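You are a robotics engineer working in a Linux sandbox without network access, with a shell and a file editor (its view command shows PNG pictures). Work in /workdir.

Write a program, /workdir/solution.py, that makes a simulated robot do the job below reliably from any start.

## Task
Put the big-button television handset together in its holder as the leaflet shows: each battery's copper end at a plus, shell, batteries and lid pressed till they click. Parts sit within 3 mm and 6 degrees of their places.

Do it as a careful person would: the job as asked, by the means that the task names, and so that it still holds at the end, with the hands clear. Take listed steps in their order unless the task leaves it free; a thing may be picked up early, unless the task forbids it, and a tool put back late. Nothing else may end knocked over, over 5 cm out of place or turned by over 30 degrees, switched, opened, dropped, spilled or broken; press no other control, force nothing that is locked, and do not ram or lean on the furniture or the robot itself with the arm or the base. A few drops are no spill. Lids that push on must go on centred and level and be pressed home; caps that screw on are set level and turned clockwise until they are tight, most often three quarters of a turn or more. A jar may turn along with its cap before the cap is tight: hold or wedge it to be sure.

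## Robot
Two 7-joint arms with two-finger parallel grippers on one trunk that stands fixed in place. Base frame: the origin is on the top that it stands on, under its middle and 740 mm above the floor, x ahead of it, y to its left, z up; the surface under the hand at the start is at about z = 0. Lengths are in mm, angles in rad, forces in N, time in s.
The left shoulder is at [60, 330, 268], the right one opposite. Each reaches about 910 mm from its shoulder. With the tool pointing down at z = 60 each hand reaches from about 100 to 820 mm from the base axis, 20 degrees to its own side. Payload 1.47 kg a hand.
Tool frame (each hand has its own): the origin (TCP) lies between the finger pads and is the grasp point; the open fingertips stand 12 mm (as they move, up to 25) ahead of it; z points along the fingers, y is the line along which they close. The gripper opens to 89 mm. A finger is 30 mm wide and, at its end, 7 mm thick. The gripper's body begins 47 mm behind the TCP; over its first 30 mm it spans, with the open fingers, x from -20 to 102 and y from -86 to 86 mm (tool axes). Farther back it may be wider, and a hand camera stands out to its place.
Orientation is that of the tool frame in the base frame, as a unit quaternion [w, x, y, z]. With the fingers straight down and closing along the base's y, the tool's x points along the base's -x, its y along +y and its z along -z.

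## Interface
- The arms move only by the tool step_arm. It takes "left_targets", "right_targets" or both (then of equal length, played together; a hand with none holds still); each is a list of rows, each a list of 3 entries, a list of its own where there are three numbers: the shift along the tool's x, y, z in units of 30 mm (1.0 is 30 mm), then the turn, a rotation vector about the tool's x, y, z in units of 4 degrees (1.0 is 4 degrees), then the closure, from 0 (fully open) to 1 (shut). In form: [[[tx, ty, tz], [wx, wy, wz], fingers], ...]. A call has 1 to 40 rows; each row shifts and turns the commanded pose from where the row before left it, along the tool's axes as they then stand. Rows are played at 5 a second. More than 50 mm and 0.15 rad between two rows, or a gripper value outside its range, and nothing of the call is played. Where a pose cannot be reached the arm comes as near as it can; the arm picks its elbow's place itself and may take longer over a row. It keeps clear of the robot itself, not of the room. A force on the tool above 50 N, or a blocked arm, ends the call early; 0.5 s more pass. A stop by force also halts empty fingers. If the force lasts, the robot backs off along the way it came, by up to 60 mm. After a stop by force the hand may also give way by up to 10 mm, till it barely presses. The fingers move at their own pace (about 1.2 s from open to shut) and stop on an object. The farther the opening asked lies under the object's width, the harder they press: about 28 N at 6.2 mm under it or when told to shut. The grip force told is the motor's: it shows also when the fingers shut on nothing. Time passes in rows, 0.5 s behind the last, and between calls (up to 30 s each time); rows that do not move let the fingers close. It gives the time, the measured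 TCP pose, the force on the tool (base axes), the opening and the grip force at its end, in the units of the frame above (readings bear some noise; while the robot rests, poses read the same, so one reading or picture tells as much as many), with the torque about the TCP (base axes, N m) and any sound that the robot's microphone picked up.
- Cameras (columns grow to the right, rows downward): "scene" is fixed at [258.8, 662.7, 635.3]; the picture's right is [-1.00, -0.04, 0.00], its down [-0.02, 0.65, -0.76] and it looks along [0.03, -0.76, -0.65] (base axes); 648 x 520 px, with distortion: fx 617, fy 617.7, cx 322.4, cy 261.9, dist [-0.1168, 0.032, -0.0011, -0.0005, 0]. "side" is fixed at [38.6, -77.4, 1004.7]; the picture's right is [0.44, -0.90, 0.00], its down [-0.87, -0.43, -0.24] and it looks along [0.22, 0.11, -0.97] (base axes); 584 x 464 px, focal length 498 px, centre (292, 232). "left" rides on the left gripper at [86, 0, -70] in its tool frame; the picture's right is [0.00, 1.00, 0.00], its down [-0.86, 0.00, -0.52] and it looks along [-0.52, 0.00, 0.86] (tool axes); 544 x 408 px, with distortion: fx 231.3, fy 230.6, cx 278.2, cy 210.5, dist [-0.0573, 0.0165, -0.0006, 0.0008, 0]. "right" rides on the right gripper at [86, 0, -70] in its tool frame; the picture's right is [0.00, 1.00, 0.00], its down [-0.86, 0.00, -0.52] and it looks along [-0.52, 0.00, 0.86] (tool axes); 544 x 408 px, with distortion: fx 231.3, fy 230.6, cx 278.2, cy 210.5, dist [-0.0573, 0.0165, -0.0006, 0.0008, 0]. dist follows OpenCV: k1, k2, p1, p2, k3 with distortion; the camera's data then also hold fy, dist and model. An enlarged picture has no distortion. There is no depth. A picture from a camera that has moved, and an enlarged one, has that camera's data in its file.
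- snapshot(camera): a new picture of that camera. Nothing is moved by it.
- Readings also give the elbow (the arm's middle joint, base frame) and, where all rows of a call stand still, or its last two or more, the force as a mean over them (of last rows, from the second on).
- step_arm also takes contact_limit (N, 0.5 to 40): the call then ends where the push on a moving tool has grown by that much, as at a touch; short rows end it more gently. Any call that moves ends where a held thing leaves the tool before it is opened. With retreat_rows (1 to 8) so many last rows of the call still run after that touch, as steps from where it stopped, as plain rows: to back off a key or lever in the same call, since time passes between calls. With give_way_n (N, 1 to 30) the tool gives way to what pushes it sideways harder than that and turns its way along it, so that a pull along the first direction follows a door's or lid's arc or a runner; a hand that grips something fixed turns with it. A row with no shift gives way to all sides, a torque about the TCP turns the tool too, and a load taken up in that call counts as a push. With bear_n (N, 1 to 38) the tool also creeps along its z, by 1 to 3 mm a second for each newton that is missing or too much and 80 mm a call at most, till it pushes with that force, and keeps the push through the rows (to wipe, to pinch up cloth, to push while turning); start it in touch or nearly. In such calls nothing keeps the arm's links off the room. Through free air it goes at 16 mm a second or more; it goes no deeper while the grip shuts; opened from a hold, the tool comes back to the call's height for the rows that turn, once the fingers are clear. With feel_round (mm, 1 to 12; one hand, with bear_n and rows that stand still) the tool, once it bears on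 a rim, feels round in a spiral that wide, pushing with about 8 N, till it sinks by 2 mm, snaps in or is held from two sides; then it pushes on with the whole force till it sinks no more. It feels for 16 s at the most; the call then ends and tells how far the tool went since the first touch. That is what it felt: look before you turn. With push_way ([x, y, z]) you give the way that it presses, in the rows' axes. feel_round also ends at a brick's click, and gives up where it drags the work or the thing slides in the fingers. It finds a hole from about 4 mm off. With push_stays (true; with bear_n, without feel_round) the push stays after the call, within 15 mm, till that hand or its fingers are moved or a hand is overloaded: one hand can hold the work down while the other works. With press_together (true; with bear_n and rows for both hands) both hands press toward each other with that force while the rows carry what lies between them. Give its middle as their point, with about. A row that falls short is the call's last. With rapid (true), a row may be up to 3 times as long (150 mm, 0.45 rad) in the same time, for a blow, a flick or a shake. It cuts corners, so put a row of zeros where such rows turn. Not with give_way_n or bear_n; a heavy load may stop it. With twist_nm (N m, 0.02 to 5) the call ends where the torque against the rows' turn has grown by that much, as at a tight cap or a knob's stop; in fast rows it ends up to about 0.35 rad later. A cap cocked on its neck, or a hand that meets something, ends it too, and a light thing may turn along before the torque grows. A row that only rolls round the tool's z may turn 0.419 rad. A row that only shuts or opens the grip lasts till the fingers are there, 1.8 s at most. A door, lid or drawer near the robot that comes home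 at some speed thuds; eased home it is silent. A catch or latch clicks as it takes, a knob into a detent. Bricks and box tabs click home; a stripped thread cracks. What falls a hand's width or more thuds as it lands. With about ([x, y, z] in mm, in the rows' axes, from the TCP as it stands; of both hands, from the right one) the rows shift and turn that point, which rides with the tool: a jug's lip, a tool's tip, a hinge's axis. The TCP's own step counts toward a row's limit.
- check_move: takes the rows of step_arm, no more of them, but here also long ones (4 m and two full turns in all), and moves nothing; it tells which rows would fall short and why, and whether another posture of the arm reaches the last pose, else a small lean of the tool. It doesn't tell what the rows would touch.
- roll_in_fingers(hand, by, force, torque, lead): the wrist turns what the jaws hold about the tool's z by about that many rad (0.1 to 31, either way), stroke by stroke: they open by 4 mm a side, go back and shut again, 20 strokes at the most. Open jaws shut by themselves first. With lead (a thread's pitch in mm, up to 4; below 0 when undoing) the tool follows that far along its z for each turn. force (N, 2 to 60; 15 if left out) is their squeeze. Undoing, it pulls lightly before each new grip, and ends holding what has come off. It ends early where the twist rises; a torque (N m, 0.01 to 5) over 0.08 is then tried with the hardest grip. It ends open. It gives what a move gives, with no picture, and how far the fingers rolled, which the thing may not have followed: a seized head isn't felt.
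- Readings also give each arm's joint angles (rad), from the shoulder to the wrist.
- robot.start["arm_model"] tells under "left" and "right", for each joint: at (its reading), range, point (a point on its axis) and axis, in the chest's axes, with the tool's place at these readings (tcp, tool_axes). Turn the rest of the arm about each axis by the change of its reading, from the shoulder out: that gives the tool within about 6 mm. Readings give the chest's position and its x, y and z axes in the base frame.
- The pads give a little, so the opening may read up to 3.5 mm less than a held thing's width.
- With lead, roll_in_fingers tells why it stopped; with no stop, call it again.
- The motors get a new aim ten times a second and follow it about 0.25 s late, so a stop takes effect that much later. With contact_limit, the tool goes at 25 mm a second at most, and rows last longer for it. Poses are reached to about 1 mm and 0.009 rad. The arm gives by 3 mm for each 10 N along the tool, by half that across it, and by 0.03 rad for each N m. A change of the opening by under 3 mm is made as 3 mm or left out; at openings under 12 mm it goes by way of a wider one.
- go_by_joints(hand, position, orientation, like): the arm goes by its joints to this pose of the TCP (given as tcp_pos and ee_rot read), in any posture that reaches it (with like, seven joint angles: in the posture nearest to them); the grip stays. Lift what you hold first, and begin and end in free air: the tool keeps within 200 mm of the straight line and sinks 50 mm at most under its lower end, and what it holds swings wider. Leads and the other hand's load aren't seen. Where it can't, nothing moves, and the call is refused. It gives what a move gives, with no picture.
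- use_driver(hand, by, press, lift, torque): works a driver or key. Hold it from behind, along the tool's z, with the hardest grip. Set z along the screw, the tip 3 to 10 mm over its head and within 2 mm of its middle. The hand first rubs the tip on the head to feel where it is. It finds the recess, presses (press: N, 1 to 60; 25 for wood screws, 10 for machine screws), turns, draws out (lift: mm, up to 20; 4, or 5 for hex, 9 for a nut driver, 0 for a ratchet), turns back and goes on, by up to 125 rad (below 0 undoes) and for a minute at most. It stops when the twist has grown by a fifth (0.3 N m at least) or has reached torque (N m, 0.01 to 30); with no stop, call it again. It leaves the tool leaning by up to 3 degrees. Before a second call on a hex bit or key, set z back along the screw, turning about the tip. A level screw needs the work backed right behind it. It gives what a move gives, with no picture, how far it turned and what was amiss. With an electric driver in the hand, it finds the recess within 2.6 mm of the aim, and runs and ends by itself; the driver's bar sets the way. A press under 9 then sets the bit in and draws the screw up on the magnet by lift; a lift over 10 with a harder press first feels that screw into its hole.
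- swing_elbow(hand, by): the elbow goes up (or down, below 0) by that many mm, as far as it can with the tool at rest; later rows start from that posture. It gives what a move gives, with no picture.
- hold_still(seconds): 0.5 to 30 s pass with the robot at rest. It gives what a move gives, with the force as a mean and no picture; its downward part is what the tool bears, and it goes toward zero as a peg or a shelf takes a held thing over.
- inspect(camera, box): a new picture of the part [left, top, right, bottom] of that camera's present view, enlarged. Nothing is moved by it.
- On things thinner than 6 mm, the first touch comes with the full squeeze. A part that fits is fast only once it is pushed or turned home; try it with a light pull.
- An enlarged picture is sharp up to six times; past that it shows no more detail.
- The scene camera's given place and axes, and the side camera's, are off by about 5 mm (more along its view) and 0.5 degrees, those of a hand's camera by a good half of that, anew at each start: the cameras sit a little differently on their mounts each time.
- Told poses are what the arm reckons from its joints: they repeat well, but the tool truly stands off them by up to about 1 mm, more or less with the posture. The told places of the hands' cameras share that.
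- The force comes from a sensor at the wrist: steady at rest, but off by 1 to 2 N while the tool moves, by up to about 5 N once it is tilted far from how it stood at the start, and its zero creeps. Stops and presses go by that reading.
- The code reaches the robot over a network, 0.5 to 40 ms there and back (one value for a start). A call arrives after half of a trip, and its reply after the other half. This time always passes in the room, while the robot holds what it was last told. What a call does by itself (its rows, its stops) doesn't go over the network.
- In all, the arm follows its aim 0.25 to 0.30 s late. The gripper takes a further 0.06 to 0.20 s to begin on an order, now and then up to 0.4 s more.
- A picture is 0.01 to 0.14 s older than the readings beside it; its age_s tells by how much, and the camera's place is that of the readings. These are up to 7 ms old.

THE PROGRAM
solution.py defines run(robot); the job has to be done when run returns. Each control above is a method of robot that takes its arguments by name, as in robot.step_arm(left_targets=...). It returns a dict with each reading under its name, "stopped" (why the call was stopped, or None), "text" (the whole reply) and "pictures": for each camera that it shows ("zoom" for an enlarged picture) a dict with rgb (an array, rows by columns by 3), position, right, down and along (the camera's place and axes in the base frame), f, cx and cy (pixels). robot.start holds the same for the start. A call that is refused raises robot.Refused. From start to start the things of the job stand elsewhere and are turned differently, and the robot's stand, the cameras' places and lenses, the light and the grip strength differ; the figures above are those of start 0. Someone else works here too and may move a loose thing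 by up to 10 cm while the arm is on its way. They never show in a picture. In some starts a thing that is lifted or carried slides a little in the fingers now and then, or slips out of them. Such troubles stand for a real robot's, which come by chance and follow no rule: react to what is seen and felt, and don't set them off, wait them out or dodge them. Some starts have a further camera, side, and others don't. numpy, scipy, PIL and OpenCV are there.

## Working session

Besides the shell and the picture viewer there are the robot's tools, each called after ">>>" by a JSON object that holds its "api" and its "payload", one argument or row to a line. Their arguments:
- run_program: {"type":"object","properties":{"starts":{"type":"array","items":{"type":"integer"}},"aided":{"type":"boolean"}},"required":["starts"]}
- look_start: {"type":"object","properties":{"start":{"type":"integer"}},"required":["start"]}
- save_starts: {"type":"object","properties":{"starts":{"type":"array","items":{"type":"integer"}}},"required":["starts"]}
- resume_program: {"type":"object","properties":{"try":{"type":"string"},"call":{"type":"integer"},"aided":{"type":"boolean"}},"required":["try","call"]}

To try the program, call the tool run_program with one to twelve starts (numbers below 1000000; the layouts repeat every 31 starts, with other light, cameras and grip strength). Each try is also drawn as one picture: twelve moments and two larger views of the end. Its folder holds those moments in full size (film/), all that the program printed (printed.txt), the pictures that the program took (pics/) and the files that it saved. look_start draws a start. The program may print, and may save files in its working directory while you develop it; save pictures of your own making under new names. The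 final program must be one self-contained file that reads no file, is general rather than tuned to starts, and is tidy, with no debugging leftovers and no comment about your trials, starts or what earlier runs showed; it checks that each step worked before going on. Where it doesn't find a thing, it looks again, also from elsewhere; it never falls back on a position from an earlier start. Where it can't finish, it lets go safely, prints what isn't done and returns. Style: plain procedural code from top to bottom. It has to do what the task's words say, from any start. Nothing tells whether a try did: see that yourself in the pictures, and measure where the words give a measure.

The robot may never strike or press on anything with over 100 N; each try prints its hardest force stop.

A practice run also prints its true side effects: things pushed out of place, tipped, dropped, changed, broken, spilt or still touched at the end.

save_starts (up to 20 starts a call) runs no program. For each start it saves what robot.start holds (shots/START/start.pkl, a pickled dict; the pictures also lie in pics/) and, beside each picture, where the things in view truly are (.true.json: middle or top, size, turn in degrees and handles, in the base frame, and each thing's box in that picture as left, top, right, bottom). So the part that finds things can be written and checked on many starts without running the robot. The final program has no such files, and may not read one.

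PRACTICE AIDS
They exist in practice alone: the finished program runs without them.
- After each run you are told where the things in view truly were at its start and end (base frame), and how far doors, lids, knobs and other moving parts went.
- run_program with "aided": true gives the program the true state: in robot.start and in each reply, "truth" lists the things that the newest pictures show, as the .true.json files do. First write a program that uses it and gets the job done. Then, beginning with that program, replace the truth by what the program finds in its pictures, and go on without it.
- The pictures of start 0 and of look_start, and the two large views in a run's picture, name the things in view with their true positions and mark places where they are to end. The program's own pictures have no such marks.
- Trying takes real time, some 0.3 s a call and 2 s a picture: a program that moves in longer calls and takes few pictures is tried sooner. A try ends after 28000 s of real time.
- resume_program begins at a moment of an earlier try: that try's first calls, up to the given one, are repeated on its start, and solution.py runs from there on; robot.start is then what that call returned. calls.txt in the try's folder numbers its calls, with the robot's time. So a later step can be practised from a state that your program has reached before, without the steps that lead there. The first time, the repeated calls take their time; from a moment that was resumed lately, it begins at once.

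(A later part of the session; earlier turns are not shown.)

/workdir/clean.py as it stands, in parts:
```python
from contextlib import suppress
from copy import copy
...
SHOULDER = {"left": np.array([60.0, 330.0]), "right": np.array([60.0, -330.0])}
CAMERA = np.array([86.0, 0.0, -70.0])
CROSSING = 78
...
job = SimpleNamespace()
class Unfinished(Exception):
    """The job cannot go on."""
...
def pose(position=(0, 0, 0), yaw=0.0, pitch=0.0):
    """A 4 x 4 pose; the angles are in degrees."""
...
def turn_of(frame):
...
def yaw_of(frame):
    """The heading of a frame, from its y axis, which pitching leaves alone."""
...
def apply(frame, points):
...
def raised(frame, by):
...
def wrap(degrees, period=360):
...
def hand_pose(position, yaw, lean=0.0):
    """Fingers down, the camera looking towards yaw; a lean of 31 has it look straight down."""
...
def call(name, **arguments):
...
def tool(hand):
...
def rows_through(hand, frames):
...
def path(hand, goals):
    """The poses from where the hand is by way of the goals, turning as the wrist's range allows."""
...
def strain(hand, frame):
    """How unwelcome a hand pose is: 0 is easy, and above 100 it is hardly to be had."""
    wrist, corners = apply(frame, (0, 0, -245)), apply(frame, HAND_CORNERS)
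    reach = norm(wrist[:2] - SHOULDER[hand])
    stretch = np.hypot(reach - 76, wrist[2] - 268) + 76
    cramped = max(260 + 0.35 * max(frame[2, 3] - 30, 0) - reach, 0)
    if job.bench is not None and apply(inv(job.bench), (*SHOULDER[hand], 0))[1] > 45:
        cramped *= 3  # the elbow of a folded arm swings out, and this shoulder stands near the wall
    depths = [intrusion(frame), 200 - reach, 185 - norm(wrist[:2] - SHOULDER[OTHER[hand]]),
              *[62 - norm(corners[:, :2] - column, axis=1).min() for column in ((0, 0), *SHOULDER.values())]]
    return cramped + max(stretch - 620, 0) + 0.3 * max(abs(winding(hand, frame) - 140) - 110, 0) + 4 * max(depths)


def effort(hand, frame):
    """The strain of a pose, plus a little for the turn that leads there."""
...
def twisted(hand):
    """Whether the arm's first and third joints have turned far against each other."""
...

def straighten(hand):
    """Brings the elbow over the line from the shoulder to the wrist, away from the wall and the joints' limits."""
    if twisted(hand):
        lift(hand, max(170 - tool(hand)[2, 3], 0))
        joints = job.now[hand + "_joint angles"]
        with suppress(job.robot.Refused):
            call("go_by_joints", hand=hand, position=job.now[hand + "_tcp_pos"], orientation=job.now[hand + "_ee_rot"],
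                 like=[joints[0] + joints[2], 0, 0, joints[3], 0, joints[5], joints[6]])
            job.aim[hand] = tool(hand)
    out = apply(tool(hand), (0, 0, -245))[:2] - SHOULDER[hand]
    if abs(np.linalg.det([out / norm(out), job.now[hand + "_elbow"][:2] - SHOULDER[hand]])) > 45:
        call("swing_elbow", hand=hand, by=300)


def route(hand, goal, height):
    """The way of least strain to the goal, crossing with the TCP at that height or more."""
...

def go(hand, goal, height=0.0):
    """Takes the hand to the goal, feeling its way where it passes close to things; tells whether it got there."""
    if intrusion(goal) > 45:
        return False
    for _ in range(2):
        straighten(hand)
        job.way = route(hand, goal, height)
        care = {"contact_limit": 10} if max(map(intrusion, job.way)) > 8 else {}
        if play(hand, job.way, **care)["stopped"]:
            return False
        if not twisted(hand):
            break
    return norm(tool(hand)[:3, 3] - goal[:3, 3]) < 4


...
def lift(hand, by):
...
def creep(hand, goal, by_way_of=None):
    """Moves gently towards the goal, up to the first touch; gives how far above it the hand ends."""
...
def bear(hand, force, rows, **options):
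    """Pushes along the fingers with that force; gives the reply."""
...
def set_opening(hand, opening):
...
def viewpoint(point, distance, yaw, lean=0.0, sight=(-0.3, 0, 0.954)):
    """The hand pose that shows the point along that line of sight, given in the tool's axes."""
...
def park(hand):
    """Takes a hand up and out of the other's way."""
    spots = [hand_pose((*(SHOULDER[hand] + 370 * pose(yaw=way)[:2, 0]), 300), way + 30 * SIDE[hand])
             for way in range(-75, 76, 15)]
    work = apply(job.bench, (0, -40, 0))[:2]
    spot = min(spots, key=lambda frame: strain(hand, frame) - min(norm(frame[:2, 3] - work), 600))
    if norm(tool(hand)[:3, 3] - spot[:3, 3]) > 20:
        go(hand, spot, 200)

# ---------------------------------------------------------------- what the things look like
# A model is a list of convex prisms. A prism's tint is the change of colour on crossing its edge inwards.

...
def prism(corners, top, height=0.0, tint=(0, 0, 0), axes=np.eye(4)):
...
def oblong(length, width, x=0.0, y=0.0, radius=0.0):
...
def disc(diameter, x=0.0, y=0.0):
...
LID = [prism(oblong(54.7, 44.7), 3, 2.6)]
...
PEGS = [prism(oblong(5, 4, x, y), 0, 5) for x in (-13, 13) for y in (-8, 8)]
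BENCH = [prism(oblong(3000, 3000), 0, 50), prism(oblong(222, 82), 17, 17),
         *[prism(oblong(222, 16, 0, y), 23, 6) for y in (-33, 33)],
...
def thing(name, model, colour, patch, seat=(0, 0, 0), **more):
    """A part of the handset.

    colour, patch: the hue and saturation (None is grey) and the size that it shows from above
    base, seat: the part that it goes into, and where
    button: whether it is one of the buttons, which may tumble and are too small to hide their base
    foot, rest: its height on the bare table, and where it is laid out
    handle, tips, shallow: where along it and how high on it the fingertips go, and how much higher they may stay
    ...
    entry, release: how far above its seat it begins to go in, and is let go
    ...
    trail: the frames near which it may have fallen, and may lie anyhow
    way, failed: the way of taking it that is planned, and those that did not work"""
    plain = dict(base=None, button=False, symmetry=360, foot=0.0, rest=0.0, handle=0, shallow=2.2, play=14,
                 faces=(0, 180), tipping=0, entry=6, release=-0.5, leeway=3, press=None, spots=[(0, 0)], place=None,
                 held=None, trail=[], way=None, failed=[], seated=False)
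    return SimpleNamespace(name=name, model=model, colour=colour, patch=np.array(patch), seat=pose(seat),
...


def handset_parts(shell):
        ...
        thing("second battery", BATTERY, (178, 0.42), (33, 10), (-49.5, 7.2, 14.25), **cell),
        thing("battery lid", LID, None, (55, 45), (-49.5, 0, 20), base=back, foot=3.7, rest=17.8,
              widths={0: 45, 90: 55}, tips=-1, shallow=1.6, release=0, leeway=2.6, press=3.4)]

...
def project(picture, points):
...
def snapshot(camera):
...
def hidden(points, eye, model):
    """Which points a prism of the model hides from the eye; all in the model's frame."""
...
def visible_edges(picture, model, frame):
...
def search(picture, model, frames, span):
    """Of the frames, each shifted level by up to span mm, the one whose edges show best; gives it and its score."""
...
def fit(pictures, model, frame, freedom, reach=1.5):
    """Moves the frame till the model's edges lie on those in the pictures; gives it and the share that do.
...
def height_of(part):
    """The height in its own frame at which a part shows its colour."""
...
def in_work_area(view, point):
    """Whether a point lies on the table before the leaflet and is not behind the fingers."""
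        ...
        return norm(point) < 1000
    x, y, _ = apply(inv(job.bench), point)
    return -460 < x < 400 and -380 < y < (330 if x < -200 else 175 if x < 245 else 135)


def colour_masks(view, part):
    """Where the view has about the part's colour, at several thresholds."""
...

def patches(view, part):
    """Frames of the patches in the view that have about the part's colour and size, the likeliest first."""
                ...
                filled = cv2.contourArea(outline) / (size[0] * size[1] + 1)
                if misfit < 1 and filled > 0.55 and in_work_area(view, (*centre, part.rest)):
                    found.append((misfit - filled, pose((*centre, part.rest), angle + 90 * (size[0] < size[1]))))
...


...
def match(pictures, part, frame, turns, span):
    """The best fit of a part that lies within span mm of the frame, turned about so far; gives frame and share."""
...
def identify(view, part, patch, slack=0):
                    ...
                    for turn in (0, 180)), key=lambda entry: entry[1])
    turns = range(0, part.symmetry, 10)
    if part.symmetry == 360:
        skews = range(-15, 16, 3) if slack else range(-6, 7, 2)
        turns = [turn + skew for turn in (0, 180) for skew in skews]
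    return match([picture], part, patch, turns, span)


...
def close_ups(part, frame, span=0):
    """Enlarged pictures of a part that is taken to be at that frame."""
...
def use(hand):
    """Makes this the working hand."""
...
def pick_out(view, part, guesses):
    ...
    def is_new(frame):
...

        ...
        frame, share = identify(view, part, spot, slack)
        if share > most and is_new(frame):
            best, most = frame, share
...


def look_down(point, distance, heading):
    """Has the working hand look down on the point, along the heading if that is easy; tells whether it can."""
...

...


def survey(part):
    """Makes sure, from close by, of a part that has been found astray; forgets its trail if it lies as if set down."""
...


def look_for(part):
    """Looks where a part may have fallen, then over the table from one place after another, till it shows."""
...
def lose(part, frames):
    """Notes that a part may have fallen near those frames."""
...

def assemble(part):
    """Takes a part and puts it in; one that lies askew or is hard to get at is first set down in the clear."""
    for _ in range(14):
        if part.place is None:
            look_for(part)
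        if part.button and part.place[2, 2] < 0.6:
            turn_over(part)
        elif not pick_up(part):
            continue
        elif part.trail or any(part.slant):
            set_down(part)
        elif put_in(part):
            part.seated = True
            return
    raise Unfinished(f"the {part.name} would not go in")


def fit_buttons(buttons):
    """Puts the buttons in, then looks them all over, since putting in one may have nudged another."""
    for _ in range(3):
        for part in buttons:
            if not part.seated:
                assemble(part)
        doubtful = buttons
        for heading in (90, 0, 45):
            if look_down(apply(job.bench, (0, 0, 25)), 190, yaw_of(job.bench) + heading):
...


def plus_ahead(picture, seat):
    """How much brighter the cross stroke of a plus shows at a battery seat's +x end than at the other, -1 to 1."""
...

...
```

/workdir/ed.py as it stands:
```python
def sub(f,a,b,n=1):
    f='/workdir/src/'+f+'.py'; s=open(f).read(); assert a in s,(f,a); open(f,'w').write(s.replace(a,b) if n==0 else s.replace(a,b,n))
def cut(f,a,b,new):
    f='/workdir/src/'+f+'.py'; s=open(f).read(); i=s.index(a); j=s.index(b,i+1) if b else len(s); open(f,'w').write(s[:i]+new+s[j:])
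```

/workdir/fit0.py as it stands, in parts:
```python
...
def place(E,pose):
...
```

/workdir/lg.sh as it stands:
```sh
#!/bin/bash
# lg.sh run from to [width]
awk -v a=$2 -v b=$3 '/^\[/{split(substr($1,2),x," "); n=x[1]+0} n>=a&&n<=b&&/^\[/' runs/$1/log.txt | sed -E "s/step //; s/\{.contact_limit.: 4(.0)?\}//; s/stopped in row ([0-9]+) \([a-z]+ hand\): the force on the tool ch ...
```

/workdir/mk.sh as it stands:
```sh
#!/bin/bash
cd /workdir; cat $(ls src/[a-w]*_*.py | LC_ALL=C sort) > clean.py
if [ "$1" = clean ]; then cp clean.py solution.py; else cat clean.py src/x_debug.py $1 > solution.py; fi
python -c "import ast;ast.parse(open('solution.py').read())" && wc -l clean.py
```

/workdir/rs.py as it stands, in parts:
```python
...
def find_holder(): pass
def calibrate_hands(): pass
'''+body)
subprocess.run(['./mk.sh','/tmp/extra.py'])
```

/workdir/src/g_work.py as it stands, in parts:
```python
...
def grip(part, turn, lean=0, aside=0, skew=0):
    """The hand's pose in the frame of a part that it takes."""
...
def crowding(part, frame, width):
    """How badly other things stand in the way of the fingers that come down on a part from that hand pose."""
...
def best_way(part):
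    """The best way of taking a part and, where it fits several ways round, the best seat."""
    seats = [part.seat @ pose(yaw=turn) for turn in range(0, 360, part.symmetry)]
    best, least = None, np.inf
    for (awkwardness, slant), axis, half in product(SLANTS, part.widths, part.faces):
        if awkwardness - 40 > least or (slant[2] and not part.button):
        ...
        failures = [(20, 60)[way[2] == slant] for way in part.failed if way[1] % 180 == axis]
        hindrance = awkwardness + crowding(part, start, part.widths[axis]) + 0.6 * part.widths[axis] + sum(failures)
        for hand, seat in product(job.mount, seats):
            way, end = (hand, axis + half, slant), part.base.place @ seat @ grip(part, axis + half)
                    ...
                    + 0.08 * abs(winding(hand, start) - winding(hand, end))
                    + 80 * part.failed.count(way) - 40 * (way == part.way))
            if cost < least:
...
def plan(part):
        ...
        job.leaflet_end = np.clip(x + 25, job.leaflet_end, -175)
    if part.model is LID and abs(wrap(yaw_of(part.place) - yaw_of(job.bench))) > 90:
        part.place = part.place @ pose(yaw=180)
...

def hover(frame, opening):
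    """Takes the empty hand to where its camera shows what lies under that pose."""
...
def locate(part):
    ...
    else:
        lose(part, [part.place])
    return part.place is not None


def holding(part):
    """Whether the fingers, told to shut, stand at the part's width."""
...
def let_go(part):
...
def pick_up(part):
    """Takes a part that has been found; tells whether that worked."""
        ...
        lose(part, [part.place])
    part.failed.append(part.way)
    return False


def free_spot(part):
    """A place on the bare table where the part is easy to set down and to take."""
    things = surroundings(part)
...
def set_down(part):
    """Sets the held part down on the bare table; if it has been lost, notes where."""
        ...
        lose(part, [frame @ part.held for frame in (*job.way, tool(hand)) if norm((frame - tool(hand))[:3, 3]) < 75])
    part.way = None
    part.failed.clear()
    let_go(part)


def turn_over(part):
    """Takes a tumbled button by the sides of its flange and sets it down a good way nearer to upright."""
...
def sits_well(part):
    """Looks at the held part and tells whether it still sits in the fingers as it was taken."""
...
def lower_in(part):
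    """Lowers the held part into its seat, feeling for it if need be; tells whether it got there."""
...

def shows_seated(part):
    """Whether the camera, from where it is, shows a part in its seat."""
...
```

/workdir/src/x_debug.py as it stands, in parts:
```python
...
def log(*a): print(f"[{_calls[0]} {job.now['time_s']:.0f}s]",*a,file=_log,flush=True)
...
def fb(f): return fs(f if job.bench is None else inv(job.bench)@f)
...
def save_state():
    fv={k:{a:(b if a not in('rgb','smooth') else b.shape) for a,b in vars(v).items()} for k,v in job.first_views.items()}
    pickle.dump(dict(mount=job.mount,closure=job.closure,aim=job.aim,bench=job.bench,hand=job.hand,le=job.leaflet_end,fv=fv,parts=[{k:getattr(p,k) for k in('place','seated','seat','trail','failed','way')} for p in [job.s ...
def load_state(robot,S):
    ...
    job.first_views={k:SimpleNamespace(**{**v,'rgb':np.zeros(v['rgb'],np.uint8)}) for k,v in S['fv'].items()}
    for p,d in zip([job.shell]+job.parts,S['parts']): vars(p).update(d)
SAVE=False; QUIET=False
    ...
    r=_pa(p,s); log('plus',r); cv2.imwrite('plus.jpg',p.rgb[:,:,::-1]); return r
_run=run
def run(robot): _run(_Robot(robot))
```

View /workdir/v/a.png

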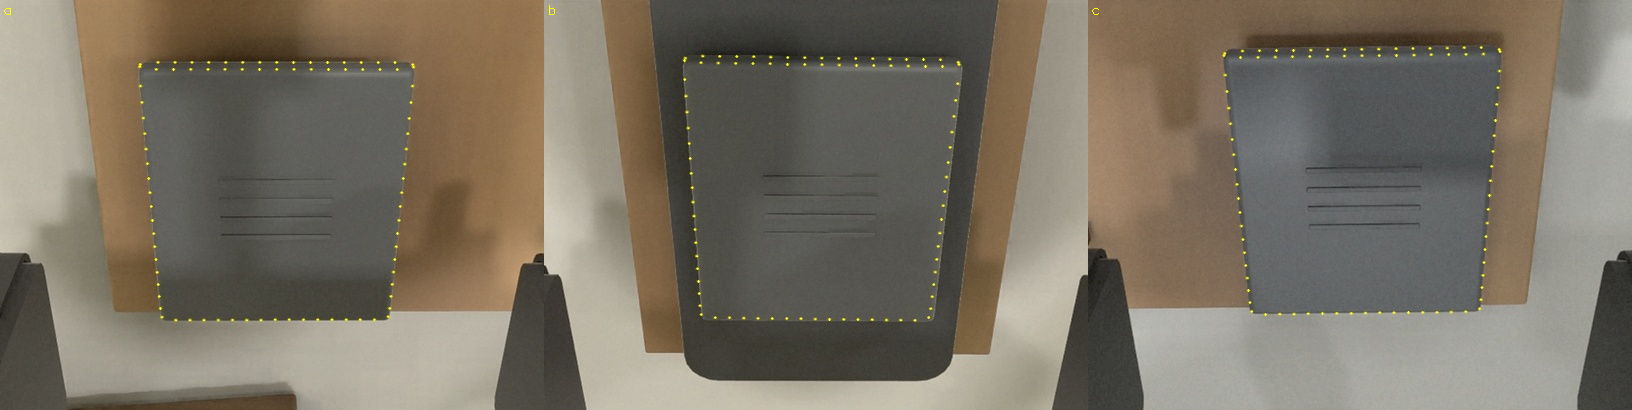

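```bash
cd /workdir && cp -r src src_021 && cat > /tmp/e.py <<'EOF'
import sys; sys.path.insert(0,'/workdir')
from ed import *
sub('a_head','from contextlib','import re\nfrom contextlib')
# reach
sub('b_motion','((0, 0), *SHOULDER.values())','((20, 0), *SHOULDER.values())')
sub('b_motion','''def go(hand, goal''','''def in_reach(hand, goal, height, *further):
    """Whether the arm can take its route to the goal and go on to further poses, clear of the robot's body."""
    frames = route(hand, goal, height)
    frames = frames[::len(frames) // 12 + 1]
    reply = job.robot.check_move(**{hand + "_targets": rows_through(hand, [*frames, goal, *further])})
    last_short = re.search(r"(\\d+) \\(row", reply["text"])
    return last_short is None or int(last_short[1]) <= len(frames)


def go(hand, goal''')
cut('b_motion','def straighten(hand):','    out = apply(tool(hand), (0, 0, -245))','''def change_posture(hand, goal, like):
    """Lifts the hand into free air, then takes it by the joints to the goal, in the posture nearest to like."""
    lift(hand, max(170 - tool(hand)[2, 3], 0))
    x, y, z, w = Rotation.from_matrix(goal[:3, :3]).as_quat().tolist()
    with suppress(job.robot.Refused):
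        call("go_by_joints", hand=hand, position=[*goal[:2, 3].tolist(), max(float(goal[2, 3]), 170)],
             orientation=[w, x, y, z], like=like)
        job.aim[hand] = tool(hand)


def straighten(hand):
    """Brings the elbow over the line from the shoulder to the wrist, away from the wall and the joints' limits."""
    if twisted(hand):
        joints = job.now[hand + "_joint angles"]
        change_posture(hand, tool(hand), [joints[0] + joints[2], 0, 0, joints[3], 0, joints[5], joints[6]])
''')
sub('b_motion','''        go(hand, spot, 200)
''','''        go(hand, spot, 200)
    if norm(tool(hand)[:3, 3] - spot[:3, 3]) > 100:
        change_posture(hand, spot, job.robot.start[hand + "_joint angles"])
''')
sub('bb_models','''BENCH = [''','''MAST = [prism(disc(92), 50, 50), prism(oblong(190, 56, -22), 200, 150)]
BENCH = [''')
sub('bb_models','''    way, failed: the way of taking it that is planned, and those that did not work"""''','''    way, failed, barred: the way of taking it that is planned, those that did not work and those out of reach"""''')
sub('bb_models','failed=[], seated','failed=[], barred=[], seated')
sub('bb_models','''base=back, foot=3.7, rest=17.8,
''','''base=back, symmetry=180, foot=3.7, rest=17.8,
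''')
# finding
sub('e_find','''    x, y, _ = apply(inv(job.bench), point)
''','''    if min(norm(point[:2] - column) for column in SHOULDER.values()) < 75:
        return False
    x, y, _ = apply(inv(job.bench), point)
''')
sub('e_find','in_work_area(view, (*centre, part.rest))','in_work_area(view, np.array([*centre, part.rest]))')
sub('e_find','''def patches(view, part):''','''def has_colour(view, part, frame):
    """Whether the view shows a small part's colour where that part would be."""
    inside = (visible_edges(view, part.model, frame)[0] + (0, 0, height_of(part))) / 2
    columns, rows = project(view, apply(frame, inside)).astype(int).T
    return len(inside) > 30 and np.any(colour_masks(view, part), 0)[rows, columns].mean() > 0.5


def patches(view, part):''')
cut('e_find','    turns = range(0, part.symmetry, 10)','    return match([picture], part, patch, turns, span)','''    turns = range(0, part.symmetry, 10)
    if not part.button:
        skews = range(-15, 16, 3) if slack else range(-6, 7, 2)
        turns = [turn + skew for turn in range(0, part.symmetry, 180) for skew in skews]
''')
sub('f_look','if share > most and is_new(frame):','if share > most and is_new(frame) and (part.patch[0] > 100 or has_colour(view, part, frame)):')
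cut('f_look','def look_down(','def survey(','''def blind(frame, point):
    """Whether the robot's mast hides the point from the camera of a hand at that pose."""
    return hidden(np.array([point]), apply(frame, CAMERA), MAST)[0]


def look_down(point, distance, heading):
    """Has the working hand look down on the point, along the heading if that is easy; tells whether it can."""
    def cost(frame):
        return effort(job.hand, frame) + 10 * abs(np.sin(np.radians(yaw_of(frame) - heading)))

    job.closure[job.hand] = 0.0
    views = [viewpoint(point, distance, heading + turn, lean) for turn in range(0, 360, 30) for lean in (15, 0, -15)]
    for view in sorted(views, key=cost):
        if strain(job.hand, view) < 100 and not blind(view, point) and in_reach(job.hand, view, 100):
            return go(job.hand, view, 100)
    return False


''')
# planning
sub('g_work','''    best, least = None, np.inf
''','''    if part.model is LID:
        seats = [min(seats, key=lambda seat: norm(turn_of(inv(part.base.place @ seat) @ part.place)))]
    best, least = None, np.inf
''')
sub('g_work','''        hindrance = awkwardness + crowding(part, start, part.widths[axis]) + 0.6 * part.widths[axis] + sum(failures)
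''','''        hindrance = (awkwardness + crowding(part, start, part.widths[axis]) + 0.6 * part.widths[axis] + sum(failures)
                     + 100 * blind(raised(start, 35), part.place[:3, 3]))
''')
sub('g_work','''+ 80 * part.failed.count(way) - 40''','''+ 80 * part.failed.count(way) + 1000 * (way in part.barred) - 40''')
cut('g_work','    if part.model is LID and abs(wrap(','def hover(','''    for _ in range(40):
        part.way, part.seat = best_way(part)
        hand, part.turn, part.slant = part.way
        part.grip, part.width = grip(part, part.turn, *part.slant), part.widths[part.turn % 180]
        use(hand)
        straighten(hand)
        job.closure[hand] = 1 - (part.width + 20) / 89
        if in_reach(hand, raised(part.place @ part.grip, 35), CROSSING, part.place @ part.grip):
            return
        part.barred.append(part.way)


''')
sub('g_work','''    part.way = None
    part.failed.clear()
''','''    part.way = None
    part.failed.clear()
    part.barred.clear()
''')
sub('g_work','''        lose(part, [part.place])
    return part.place is not None


def holding''','''        part.failed.append(part.way)
        lose(part, [part.place])
    return part.place is not None


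def holding''')
cut('g_work','def shows_seated(part):','','''def in_seat(part):
    """Whether a part lies in its seat, or near enough to it to be pressed home."""
    error, slack = inv(part.base.place @ part.seat) @ part.place, 1.8 if part.press else 1
    return norm(error[:3, 3]) < 2.8 * slack and abs(wrap(yaw_of(error), part.symmetry)) < 4.5 and error[2, 2] > 0.985


def shows_seated(part):
    """Whether the camera, from where it is, shows a part in its seat."""
    seat = part.base.place @ part.seat
    part.place, share = fit(close_ups(part, seat), part.model, seat, (2, 2, 0.3, 0.3, 0.3, 3), 2.5)
    if share < (0.4 if part.press else 0.6) or not in_seat(part):
        lose(part, [*part.trail, seat])
    return part.place is not None


def put_in(part):
    """Carries the held part to its seat, lets go of it there and looks at it; if it won't go in, sets it down."""
    clicks = job.clicks
    above = raised(part.base.place @ part.seat, part.entry + 5) @ inv(part.held)
    if go(job.hand, above, CROSSING) and sits_well(part) and (lower_in(part) or job.clicks > clicks):
        let_go(part)
    else:
        set_down(part)
        if part.place is not None:
            return
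    hover(part.base.place @ part.seat @ part.grip, part.width + 24)
    shows_seated(part)


def press_home(part, clicks):
    """Presses on a part with shut fingers; tells whether more than so many clicks have been heard by then."""
    hand = job.hand
    top = min((hand_pose(apply(part.place, (0, 0, part.press + 24.3)), yaw_of(part.place) + turn)
               for turn in (0, 180)), key=lambda frame: effort(hand, frame))
    set_opening(hand, 0)
    if go(hand, raised(top, 12), CROSSING):
        creep(hand, raised(top, -2))
        for force in (12, 22, 30, 38):
            bear(hand, force, 8)
            if job.clicks > clicks:
                break
        lift(hand, 30)
    return job.clicks > clicks
''')
cut('h_main','def assemble(part):','def fit_buttons','''def assemble(part):
    """Takes a part and puts it in; one that lies askew or is hard to get at is first set down in the clear."""
    clicks, presses = job.clicks, 0
    for _ in range(16):
        if part.place is None:
            look_for(part)
        if in_seat(part) and presses < 2:
            if part.press is None or press_home(part, clicks):
                part.place = part.base.place @ part.seat if part.press else part.place
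                part.trail, part.seated = [], True
                return
            presses += 1
            lose(part, [part.place])
        elif part.button and part.place[2, 2] < 0.6:
            turn_over(part)
        elif pick_up(part):
            presses = 0
            if part.trail or any(part.slant):
                set_down(part)
            else:
                put_in(part)
    raise Unfinished(f"the {part.name} would not go in")


''')
sub('x_debug',"'trail','failed','way')","'trail','failed','way','barred')")
sub('x_debug','''_run=run''','''_ir=in_reach
def in_reach(h,g,*a):
    r=_ir(h,g,*a)
    if not r: log('no reach',sys._getframe(1).f_code.co_name,h,fb(g))
    return r
_hc=has_colour
def has_colour(v,p,f):
    r=_hc(v,p,f)
    if not r: log('no colour',p.name,fb(f))
    return r
_run=run''')
EOF
python /tmp/e.py; ./mk.sh; sed -n '/^def pick_up/,/^def free_spot/p' src/g_work.py
```

```text
1258 clean.py
def pick_up(part):
    """Takes a part that has been found; tells whether that worked."""
    plan(part)
    if not (part.button or part.trail) and hover(part.base.place @ part.seat @ grip(part, part.turn), 60):
        measure_base(part)
    if hover(part.place @ part.grip, part.width + 20):
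        if not (part.trail or (locate(part) and best_way(part)[0] == part.way)):
            return False
        if grasp(part):
            return True
        let_go(part)
        lose(part, [part.place])
    part.failed.append(part.way)
    return False


def free_spot(part):
```

```bash
cd /workdir && cat > /tmp/e.py <<'EOF'
import sys; sys.path.insert(0,'/workdir')
from ed import *
cut('h_main','def fit_buttons','def plus_ahead','''def check_buttons(buttons):
    """Looks the buttons over, since putting in one may have nudged another, and sees to any that is out of place."""
    for heading in (90, 0, 45):
        if buttons and look_down(apply(job.bench, (0, 0, 25)), 190, yaw_of(job.bench) + heading):
            buttons = [part for part in buttons if not shows_seated(part)]
    for part in buttons:
        part.seated = False
        assemble(part)


''')
sub('h_main','''        fit_buttons(buttons)
''','''        for part in buttons:
            assemble(part)
        check_buttons(buttons)
''')
s=open('/workdir/rs.py').read()
s=s.replace("def calibrate_hands(): pass\n","def calibrate_hands(): pass\n_as0=assemble\ndef assemble(part):\n    if not part.seated: _as0(part)\n_cb=check_buttons; _rm=read_marks\ndef check_buttons(b):\n    if not job.parts[8].seated and not SKIP: _cb(b)\ndef read_marks(b):\n    if not SKIP or not READ: _rm(b)\nSKIP=False; READ=False\n")
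open('/workdir/rs.py','w').write(s)
sub('x_debug',"vars(p).update(d)","vars(p).update(d); p.failed=list(p.failed); p.barred=list(p.barred)")
EOF
python /tmp/e.py; ls runs/021_start22/state*; cat > /tmp/body.py <<'EOF'
SKIP=True
def tr(what):
    r=job.robot.r.snapshot(camera='scene')
    t=[x for x in r.get('truth',[]) if x['name'] in('round button','big round button')]
    print(what,[(x['yaw'],x['tilt']) for x in t],end='; ')
for _k in ('grasp','lower_in','let_go','creep','bear'):
    def mk(k,g):
        def w(*a,**kw):
            r=g(*a,**kw); tr(k); return r
        return w
    globals()[_k]=mk(_k,globals()[_k])
def read_marks(b): raise Unfinished('t')
def withdraw(): pass
EOF

```

```text
runs/021_start22/state0036.pkl
runs/021_start22/state0048.pkl
runs/021_start22/state0060.pkl
runs/021_start22/state0072.pkl
runs/021_start22/state0084.pkl
runs/021_start22/state0096.pkl
runs/021_start22/state0108.pkl
runs/021_start22/state0121.pkl
runs/021_start22/state0143.pkl
runs/021_start22/state0160.pkl
runs/021_start22/state0185.pkl
runs/021_start22/state0203.pkl
runs/021_start22/state0222.pkl
```

```bash
cd /workdir && python rs.py 021_start22 143 /tmp/body.py; ./lg.sh 021_start22 148 183 150 | grep -v "set_opening\|slide/lift\|hover"
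```

```text
1253 clean.py
[149 168s] fit#64 locate BOARD 0.96 (-5.50,105.33,11.91 y-2.48 t0.0,0.0) d (-0.06,-0.32,0.04 y0.01 t0.0,0.0)
[150 172s] r creep/grasp 13 (-7.87,105.11,39.93 y-2.37 t-0.0,-0.1) F [ 0.2 -0.3 0.2] o 29.9 J-0.0,0.7,0.1 
[152 175s] r go/put_in 9 (-3.03,-0.67,65.93 y-0.27 t0.1,0.2) F [ 0.1 -0.2 -0.2] o 16.0 J-0.2,0.4,0.1 
[154 175s] fit#65 sits_well BOARD 0.78 (-0.97,-0.06,37.83 y-0.33 t-0.4,0.2) d (-0.24,0.52,-0.08 y-0.06 t-0.3,0.0)
[155 177s] r creep/lower_in 7 (-3.10,-0.60,55.13 y-0.37 t-0.0,0.3) F [ 0.1 -0.1 1.1] o 16.0 J-0.2,0.5,0.1 
[160 181s] fit#66 shows_seated BOARD 0.94 (-0.67,0.18,26.89 y0.07 t0.0,0.0) d (-0.04,0.77,-0.06 y0.14 t0.0,0.0)
[160 181s] ==== plan back shell right 180 (0, 0, 0) (9.46,-206.16,-0.14 y8.79 t0.0,0.0)
[163 186s] fit#67 measure_base shell 0.45 (-1.60,0.02,0.13 y0.04 t-0.0,-0.0) d (-0.97,0.61,0.18 y0.10 t-0.0,0.0)
[166 188s] fit#68 locate BACK 0.98 (9.72,-206.15,-0.20 y8.88 t0.1,0.0) d (0.25,-0.04,-0.06 y0.08 t0.0,-0.0)
[167 192s] r creep/grasp 14 (10.04,-205.87,28.03 y-171.20 t0.1,0.2) F [ 0.3 -0.2 0.2] o 70.0 J0.0,0.3,-0.4 
[169 197s] r go/put_in 14 (-1.90,0.18,69.53 y-179.65 t-0.0,-0.0) F [ 0.1 -0.1 -0.5] o 56.1 J0.3,0.5,-0.4 
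[171 197s] fit#69 sits_well BACK 0.74 (-2.45,0.23,41.29 y0.29 t-0.0,0.0) d (-0.15,0.05,-0.01 y-0.06 t-0.0,0.0)
[172 200s] r creep/lower_in 10 (-0.84,-0.18,52.43 y-179.65 t0.1,0.1) F [ 0.6 -0.7 0.6] o 56.1 J0.3,0.5,-0.4 TOUCH 10
[177 203s] fit#70 shows_seated BACK 0.92 (-1.26,0.16,23.40 y0.17 t-0.2,0.0) d (0.34,0.14,0.27 y0.14 t-0.2,0.0)
[179 206s] r go/press_home 2 (-1.26,0.53,79.13 y-179.65 t0.1,-0.0) F [ 0.1 -0.1 0.2] o 0.0 J0.3,0.5,-0.4 
[180 208s] r creep/press_home/put_in 8 (-0.49,0.32,68.73 y-179.65 t0.1,-0.0) F [ 0.2 -0.4 0.6] o 0.0 J0.3,0.5,-0.4 TOUCH 8
[181 210s] r bear/press_home/put_in 8 (0.29,0.95,68.43 y-179.65 t0.2,-0.2) F [-3.5 0.2 11.8] o 0.0 J0.3,0.5,-0.4 {'bear_n': 12} 
[182 212s] r bear/press_home/put_in 8 (0.57,0.81,67.23 y-179.76 t0.1,-0.0) F [-10.2 0.1 22.1] o 0.0 J0.3,0.5,-0.4 {'bear_n': 22} {'heard': 'snap'}
```

>>> {"api": "resume_program", "payload": {
  "try": "021_start22",
  "call": 143,
  "aided": true
}}

```text
start 22: the program crashed; ended at 164 s after 1 calls; force stops 0; side effects: none; picture: runs/024_start22/film.png
truly, at the start (base frame, mm): round button middle [573.0, -196.0, 8.0], turned 111.0 degrees; rocker button middle [402.0, -174.0, 8.0], turned 77.0 degrees; rocker button middle [472.0, -197.0, 8.0], turned 162.0 degrees; big round button middle [449.0, -286.0, 8.0], turned 46.0 degrees; square button middle [525.0, -154.0, 8.0], turned -2.0 degrees; square button middle [373.0, -340.0, 8.0], turned -51.0 degrees; square button middle [367.0, -221.0, 8.0], turned -139.0 degrees; square button middle [544.0, -232.0, 8.0], turned 42.0 degrees; circuit board middle [668.0, -300.0, 17.0], turned -48.0 degrees; handset back shell middle [459.0, -531.0, 10.0], turned -36.0 degrees; copper-ended battery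 middle [613.0, -609.0, 13.0], turned -50.0 degrees; copper-ended battery middle [687.0, -620.0, 5.0], turned 41.0 degrees; battery lid middle [697.0, -538.0, 18.0], turned -50.0 degrees; handset front shell middle [598.0, -378.0, 24.0], turned -45.0 degrees
truly, at the end (base frame, mm): round button middle [656.0, -422.0, 19.0], turned 45.0 degrees; rocker button middle [616.0, -416.0, 19.0], turned -44.0 degrees; rocker button middle [634.0, -398.0, 19.0], turned 136.0 degrees; big round button middle [598.0, -380.0, 19.0], turned 44.0 degrees; square button middle [584.0, -348.0, 19.0], turned -45.0 degrees; square button middle [567.0, -366.0, 19.0], turned -45.0 degrees; square button middle [565.0, -329.0, 19.0], turned -135.0 degrees; square button middle [547.0, -346.0, 19.0], turned 46.0 degrees; circuit board middle [668.0, -300.0, 17.0], turned -48.0 degrees; handset back shell middle [459.0, -531.0, 10.0], turned -36.0 degrees; copper-ended battery middle [613.0, -609.0, 13.0], turned -50.0 degrees; copper-ended battery middle [687.0, -620.0, 5.0], turned 41.0 degrees; battery lid middle [697.0, -538.0, 18.0], turned -50.0 degrees; handset front shell middle [597.0, -378.0, 24.0], turned -45.0 degrees; ribbed rest middle [668.0, -300.0, 6.0], turned -48.0 degrees; battery rest middle [658.0, -570.0, 9.0], turned -50.0 degrees
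Traceback (most recent call last):
  File "solution.py", line 1340, in run
    def run(robot): _run(_Robot(robot))
                    ~~~~^^^^^^^^^^^^^^^
  File "solution.py", line 1244, in run
    assemble(board)
    ~~~~~~~~^^^^^^^
  File "solution.py", line 1350, in assemble
    if not part.seated: _as0(part)
                        ~~~~^^^^^^
  File "solution.py", line 1187, in assemble
    elif pick_up(part):
         ~~~~~~~^^^^^^
  File "solution.py", line 1302, in w
    if name=='pick_up' and not a[0].tipping: save_state()
                                             ~~~~~~~~~~^^
  File "solution.py", line 1314, in save_state
    fv={k:{a:(b if a not in('rgb','smooth') else b.shape) for a,b in vars(v).items()} for k,v in job.first_views.items()}
                                                 ^^^^^^^
AttributeError: 'tuple' object has no attribute 'shape'
```

```bash
cd /workdir && sed -i "s/else b.shape) for a,b in vars(v)/else getattr(b,'shape',b)) for a,b in vars(v)/" src/x_debug.py && python rs.py 021_start22 143 /tmp/body.py
```

```text
1253 clean.py
```

>>> {"api": "resume_program", "payload": {
  "try": "021_start22",
  "call": 143,
  "aided": true
}}

```text
start 22: the program ran to its end; ended at 233 s after 58 calls; force stops 0; side effects: none; picture: runs/025_start22/film.png
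truly, at the start (base frame, mm): round button middle [573.0, -196.0, 8.0], turned 111.0 degrees; rocker button middle [402.0, -174.0, 8.0], turned 77.0 degrees; rocker button middle [472.0, -197.0, 8.0], turned 162.0 degrees; big round button middle [449.0, -286.0, 8.0], turned 46.0 degrees; square button middle [525.0, -154.0, 8.0], turned -2.0 degrees; square button middle [373.0, -340.0, 8.0], turned -51.0 degrees; square button middle [367.0, -221.0, 8.0], turned -139.0 degrees; square button middle [544.0, -232.0, 8.0], turned 42.0 degrees; circuit board middle [668.0, -300.0, 17.0], turned -48.0 degrees; handset back shell middle [459.0, -531.0, 10.0], turned -36.0 degrees; copper-ended battery middle [613.0, -609.0, 13.0], turned -50.0 degrees; copper-ended battery middle [687.0, -620.0, 5.0], turned 41.0 degrees; battery lid middle [697.0, -538.0, 18.0], turned -50.0 degrees; handset front shell middle [598.0, -378.0, 24.0], turned -45.0 degrees
truly, at the end (base frame, mm): round button middle [658.0, -423.0, 19.0], turned 44.0 degrees; rocker button middle [618.0, -416.0, 19.0], turned -45.0 degrees; rocker button middle [636.0, -398.0, 19.0], turned 135.0 degrees; big round button middle [600.0, -380.0, 19.0], turned 44.0 degrees; square button middle [586.0, -348.0, 19.0], turned -45.0 degrees; square button middle [568.0, -366.0, 19.0], turned -45.0 degrees; square button middle [566.0, -329.0, 19.0], turned -135.0 degrees; square button middle [548.0, -346.0, 19.0], turned 45.0 degrees; circuit board middle [598.0, -379.0, 32.0], turned -45.0 degrees; handset back shell middle [598.0, -378.0, 33.0], turned -45.0 degrees; copper-ended battery middle [613.0, -609.0, 13.0], turned -50.0 degrees; copper-ended battery middle [687.0, -620.0, 5.0], turned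 41.0 degrees; battery lid middle [697.0, -538.0, 18.0], turned -50.0 degrees; handset front shell middle [598.0, -378.0, 24.0], turned -45.0 degrees; ribbed rest middle [668.0, -300.0, 6.0], turned -48.0 degrees; battery rest middle [658.0, -570.0, 9.0], turned -50.0 degrees
creep [(45.0, 0), (44.0, 0)]; grasp [(45.0, 0), (44.0, 0)]; creep [(45.0, 0), (44.0, 0)]; lower_in [(45.0, 0), (44.0, 0)]; let_go [(45.0, 0), (44.0, 0)]; creep [(45.0, 0), (44.0, 0)]; grasp [(45.0, 0), (44.0, 0)]; creep [(45.0, 0), (44.0, 0)]; bear [(44.0, 1), (44.0, 1)]; lower_in [(44.0, 1), (44.0, 1)]; let_go [(44.0, 0), (44.0, 0)]; creep [(44.0, 0), (44.0, 0)]; bear [(44.0, 0), (44.0, 0)]; bear [(44.0, 0), (44.0, 0)]; Stopped: t. Not fitted: first battery, second battery, battery lid
```

```bash
cd /workdir && ./mk.sh
```

```text
1253 clean.py
```

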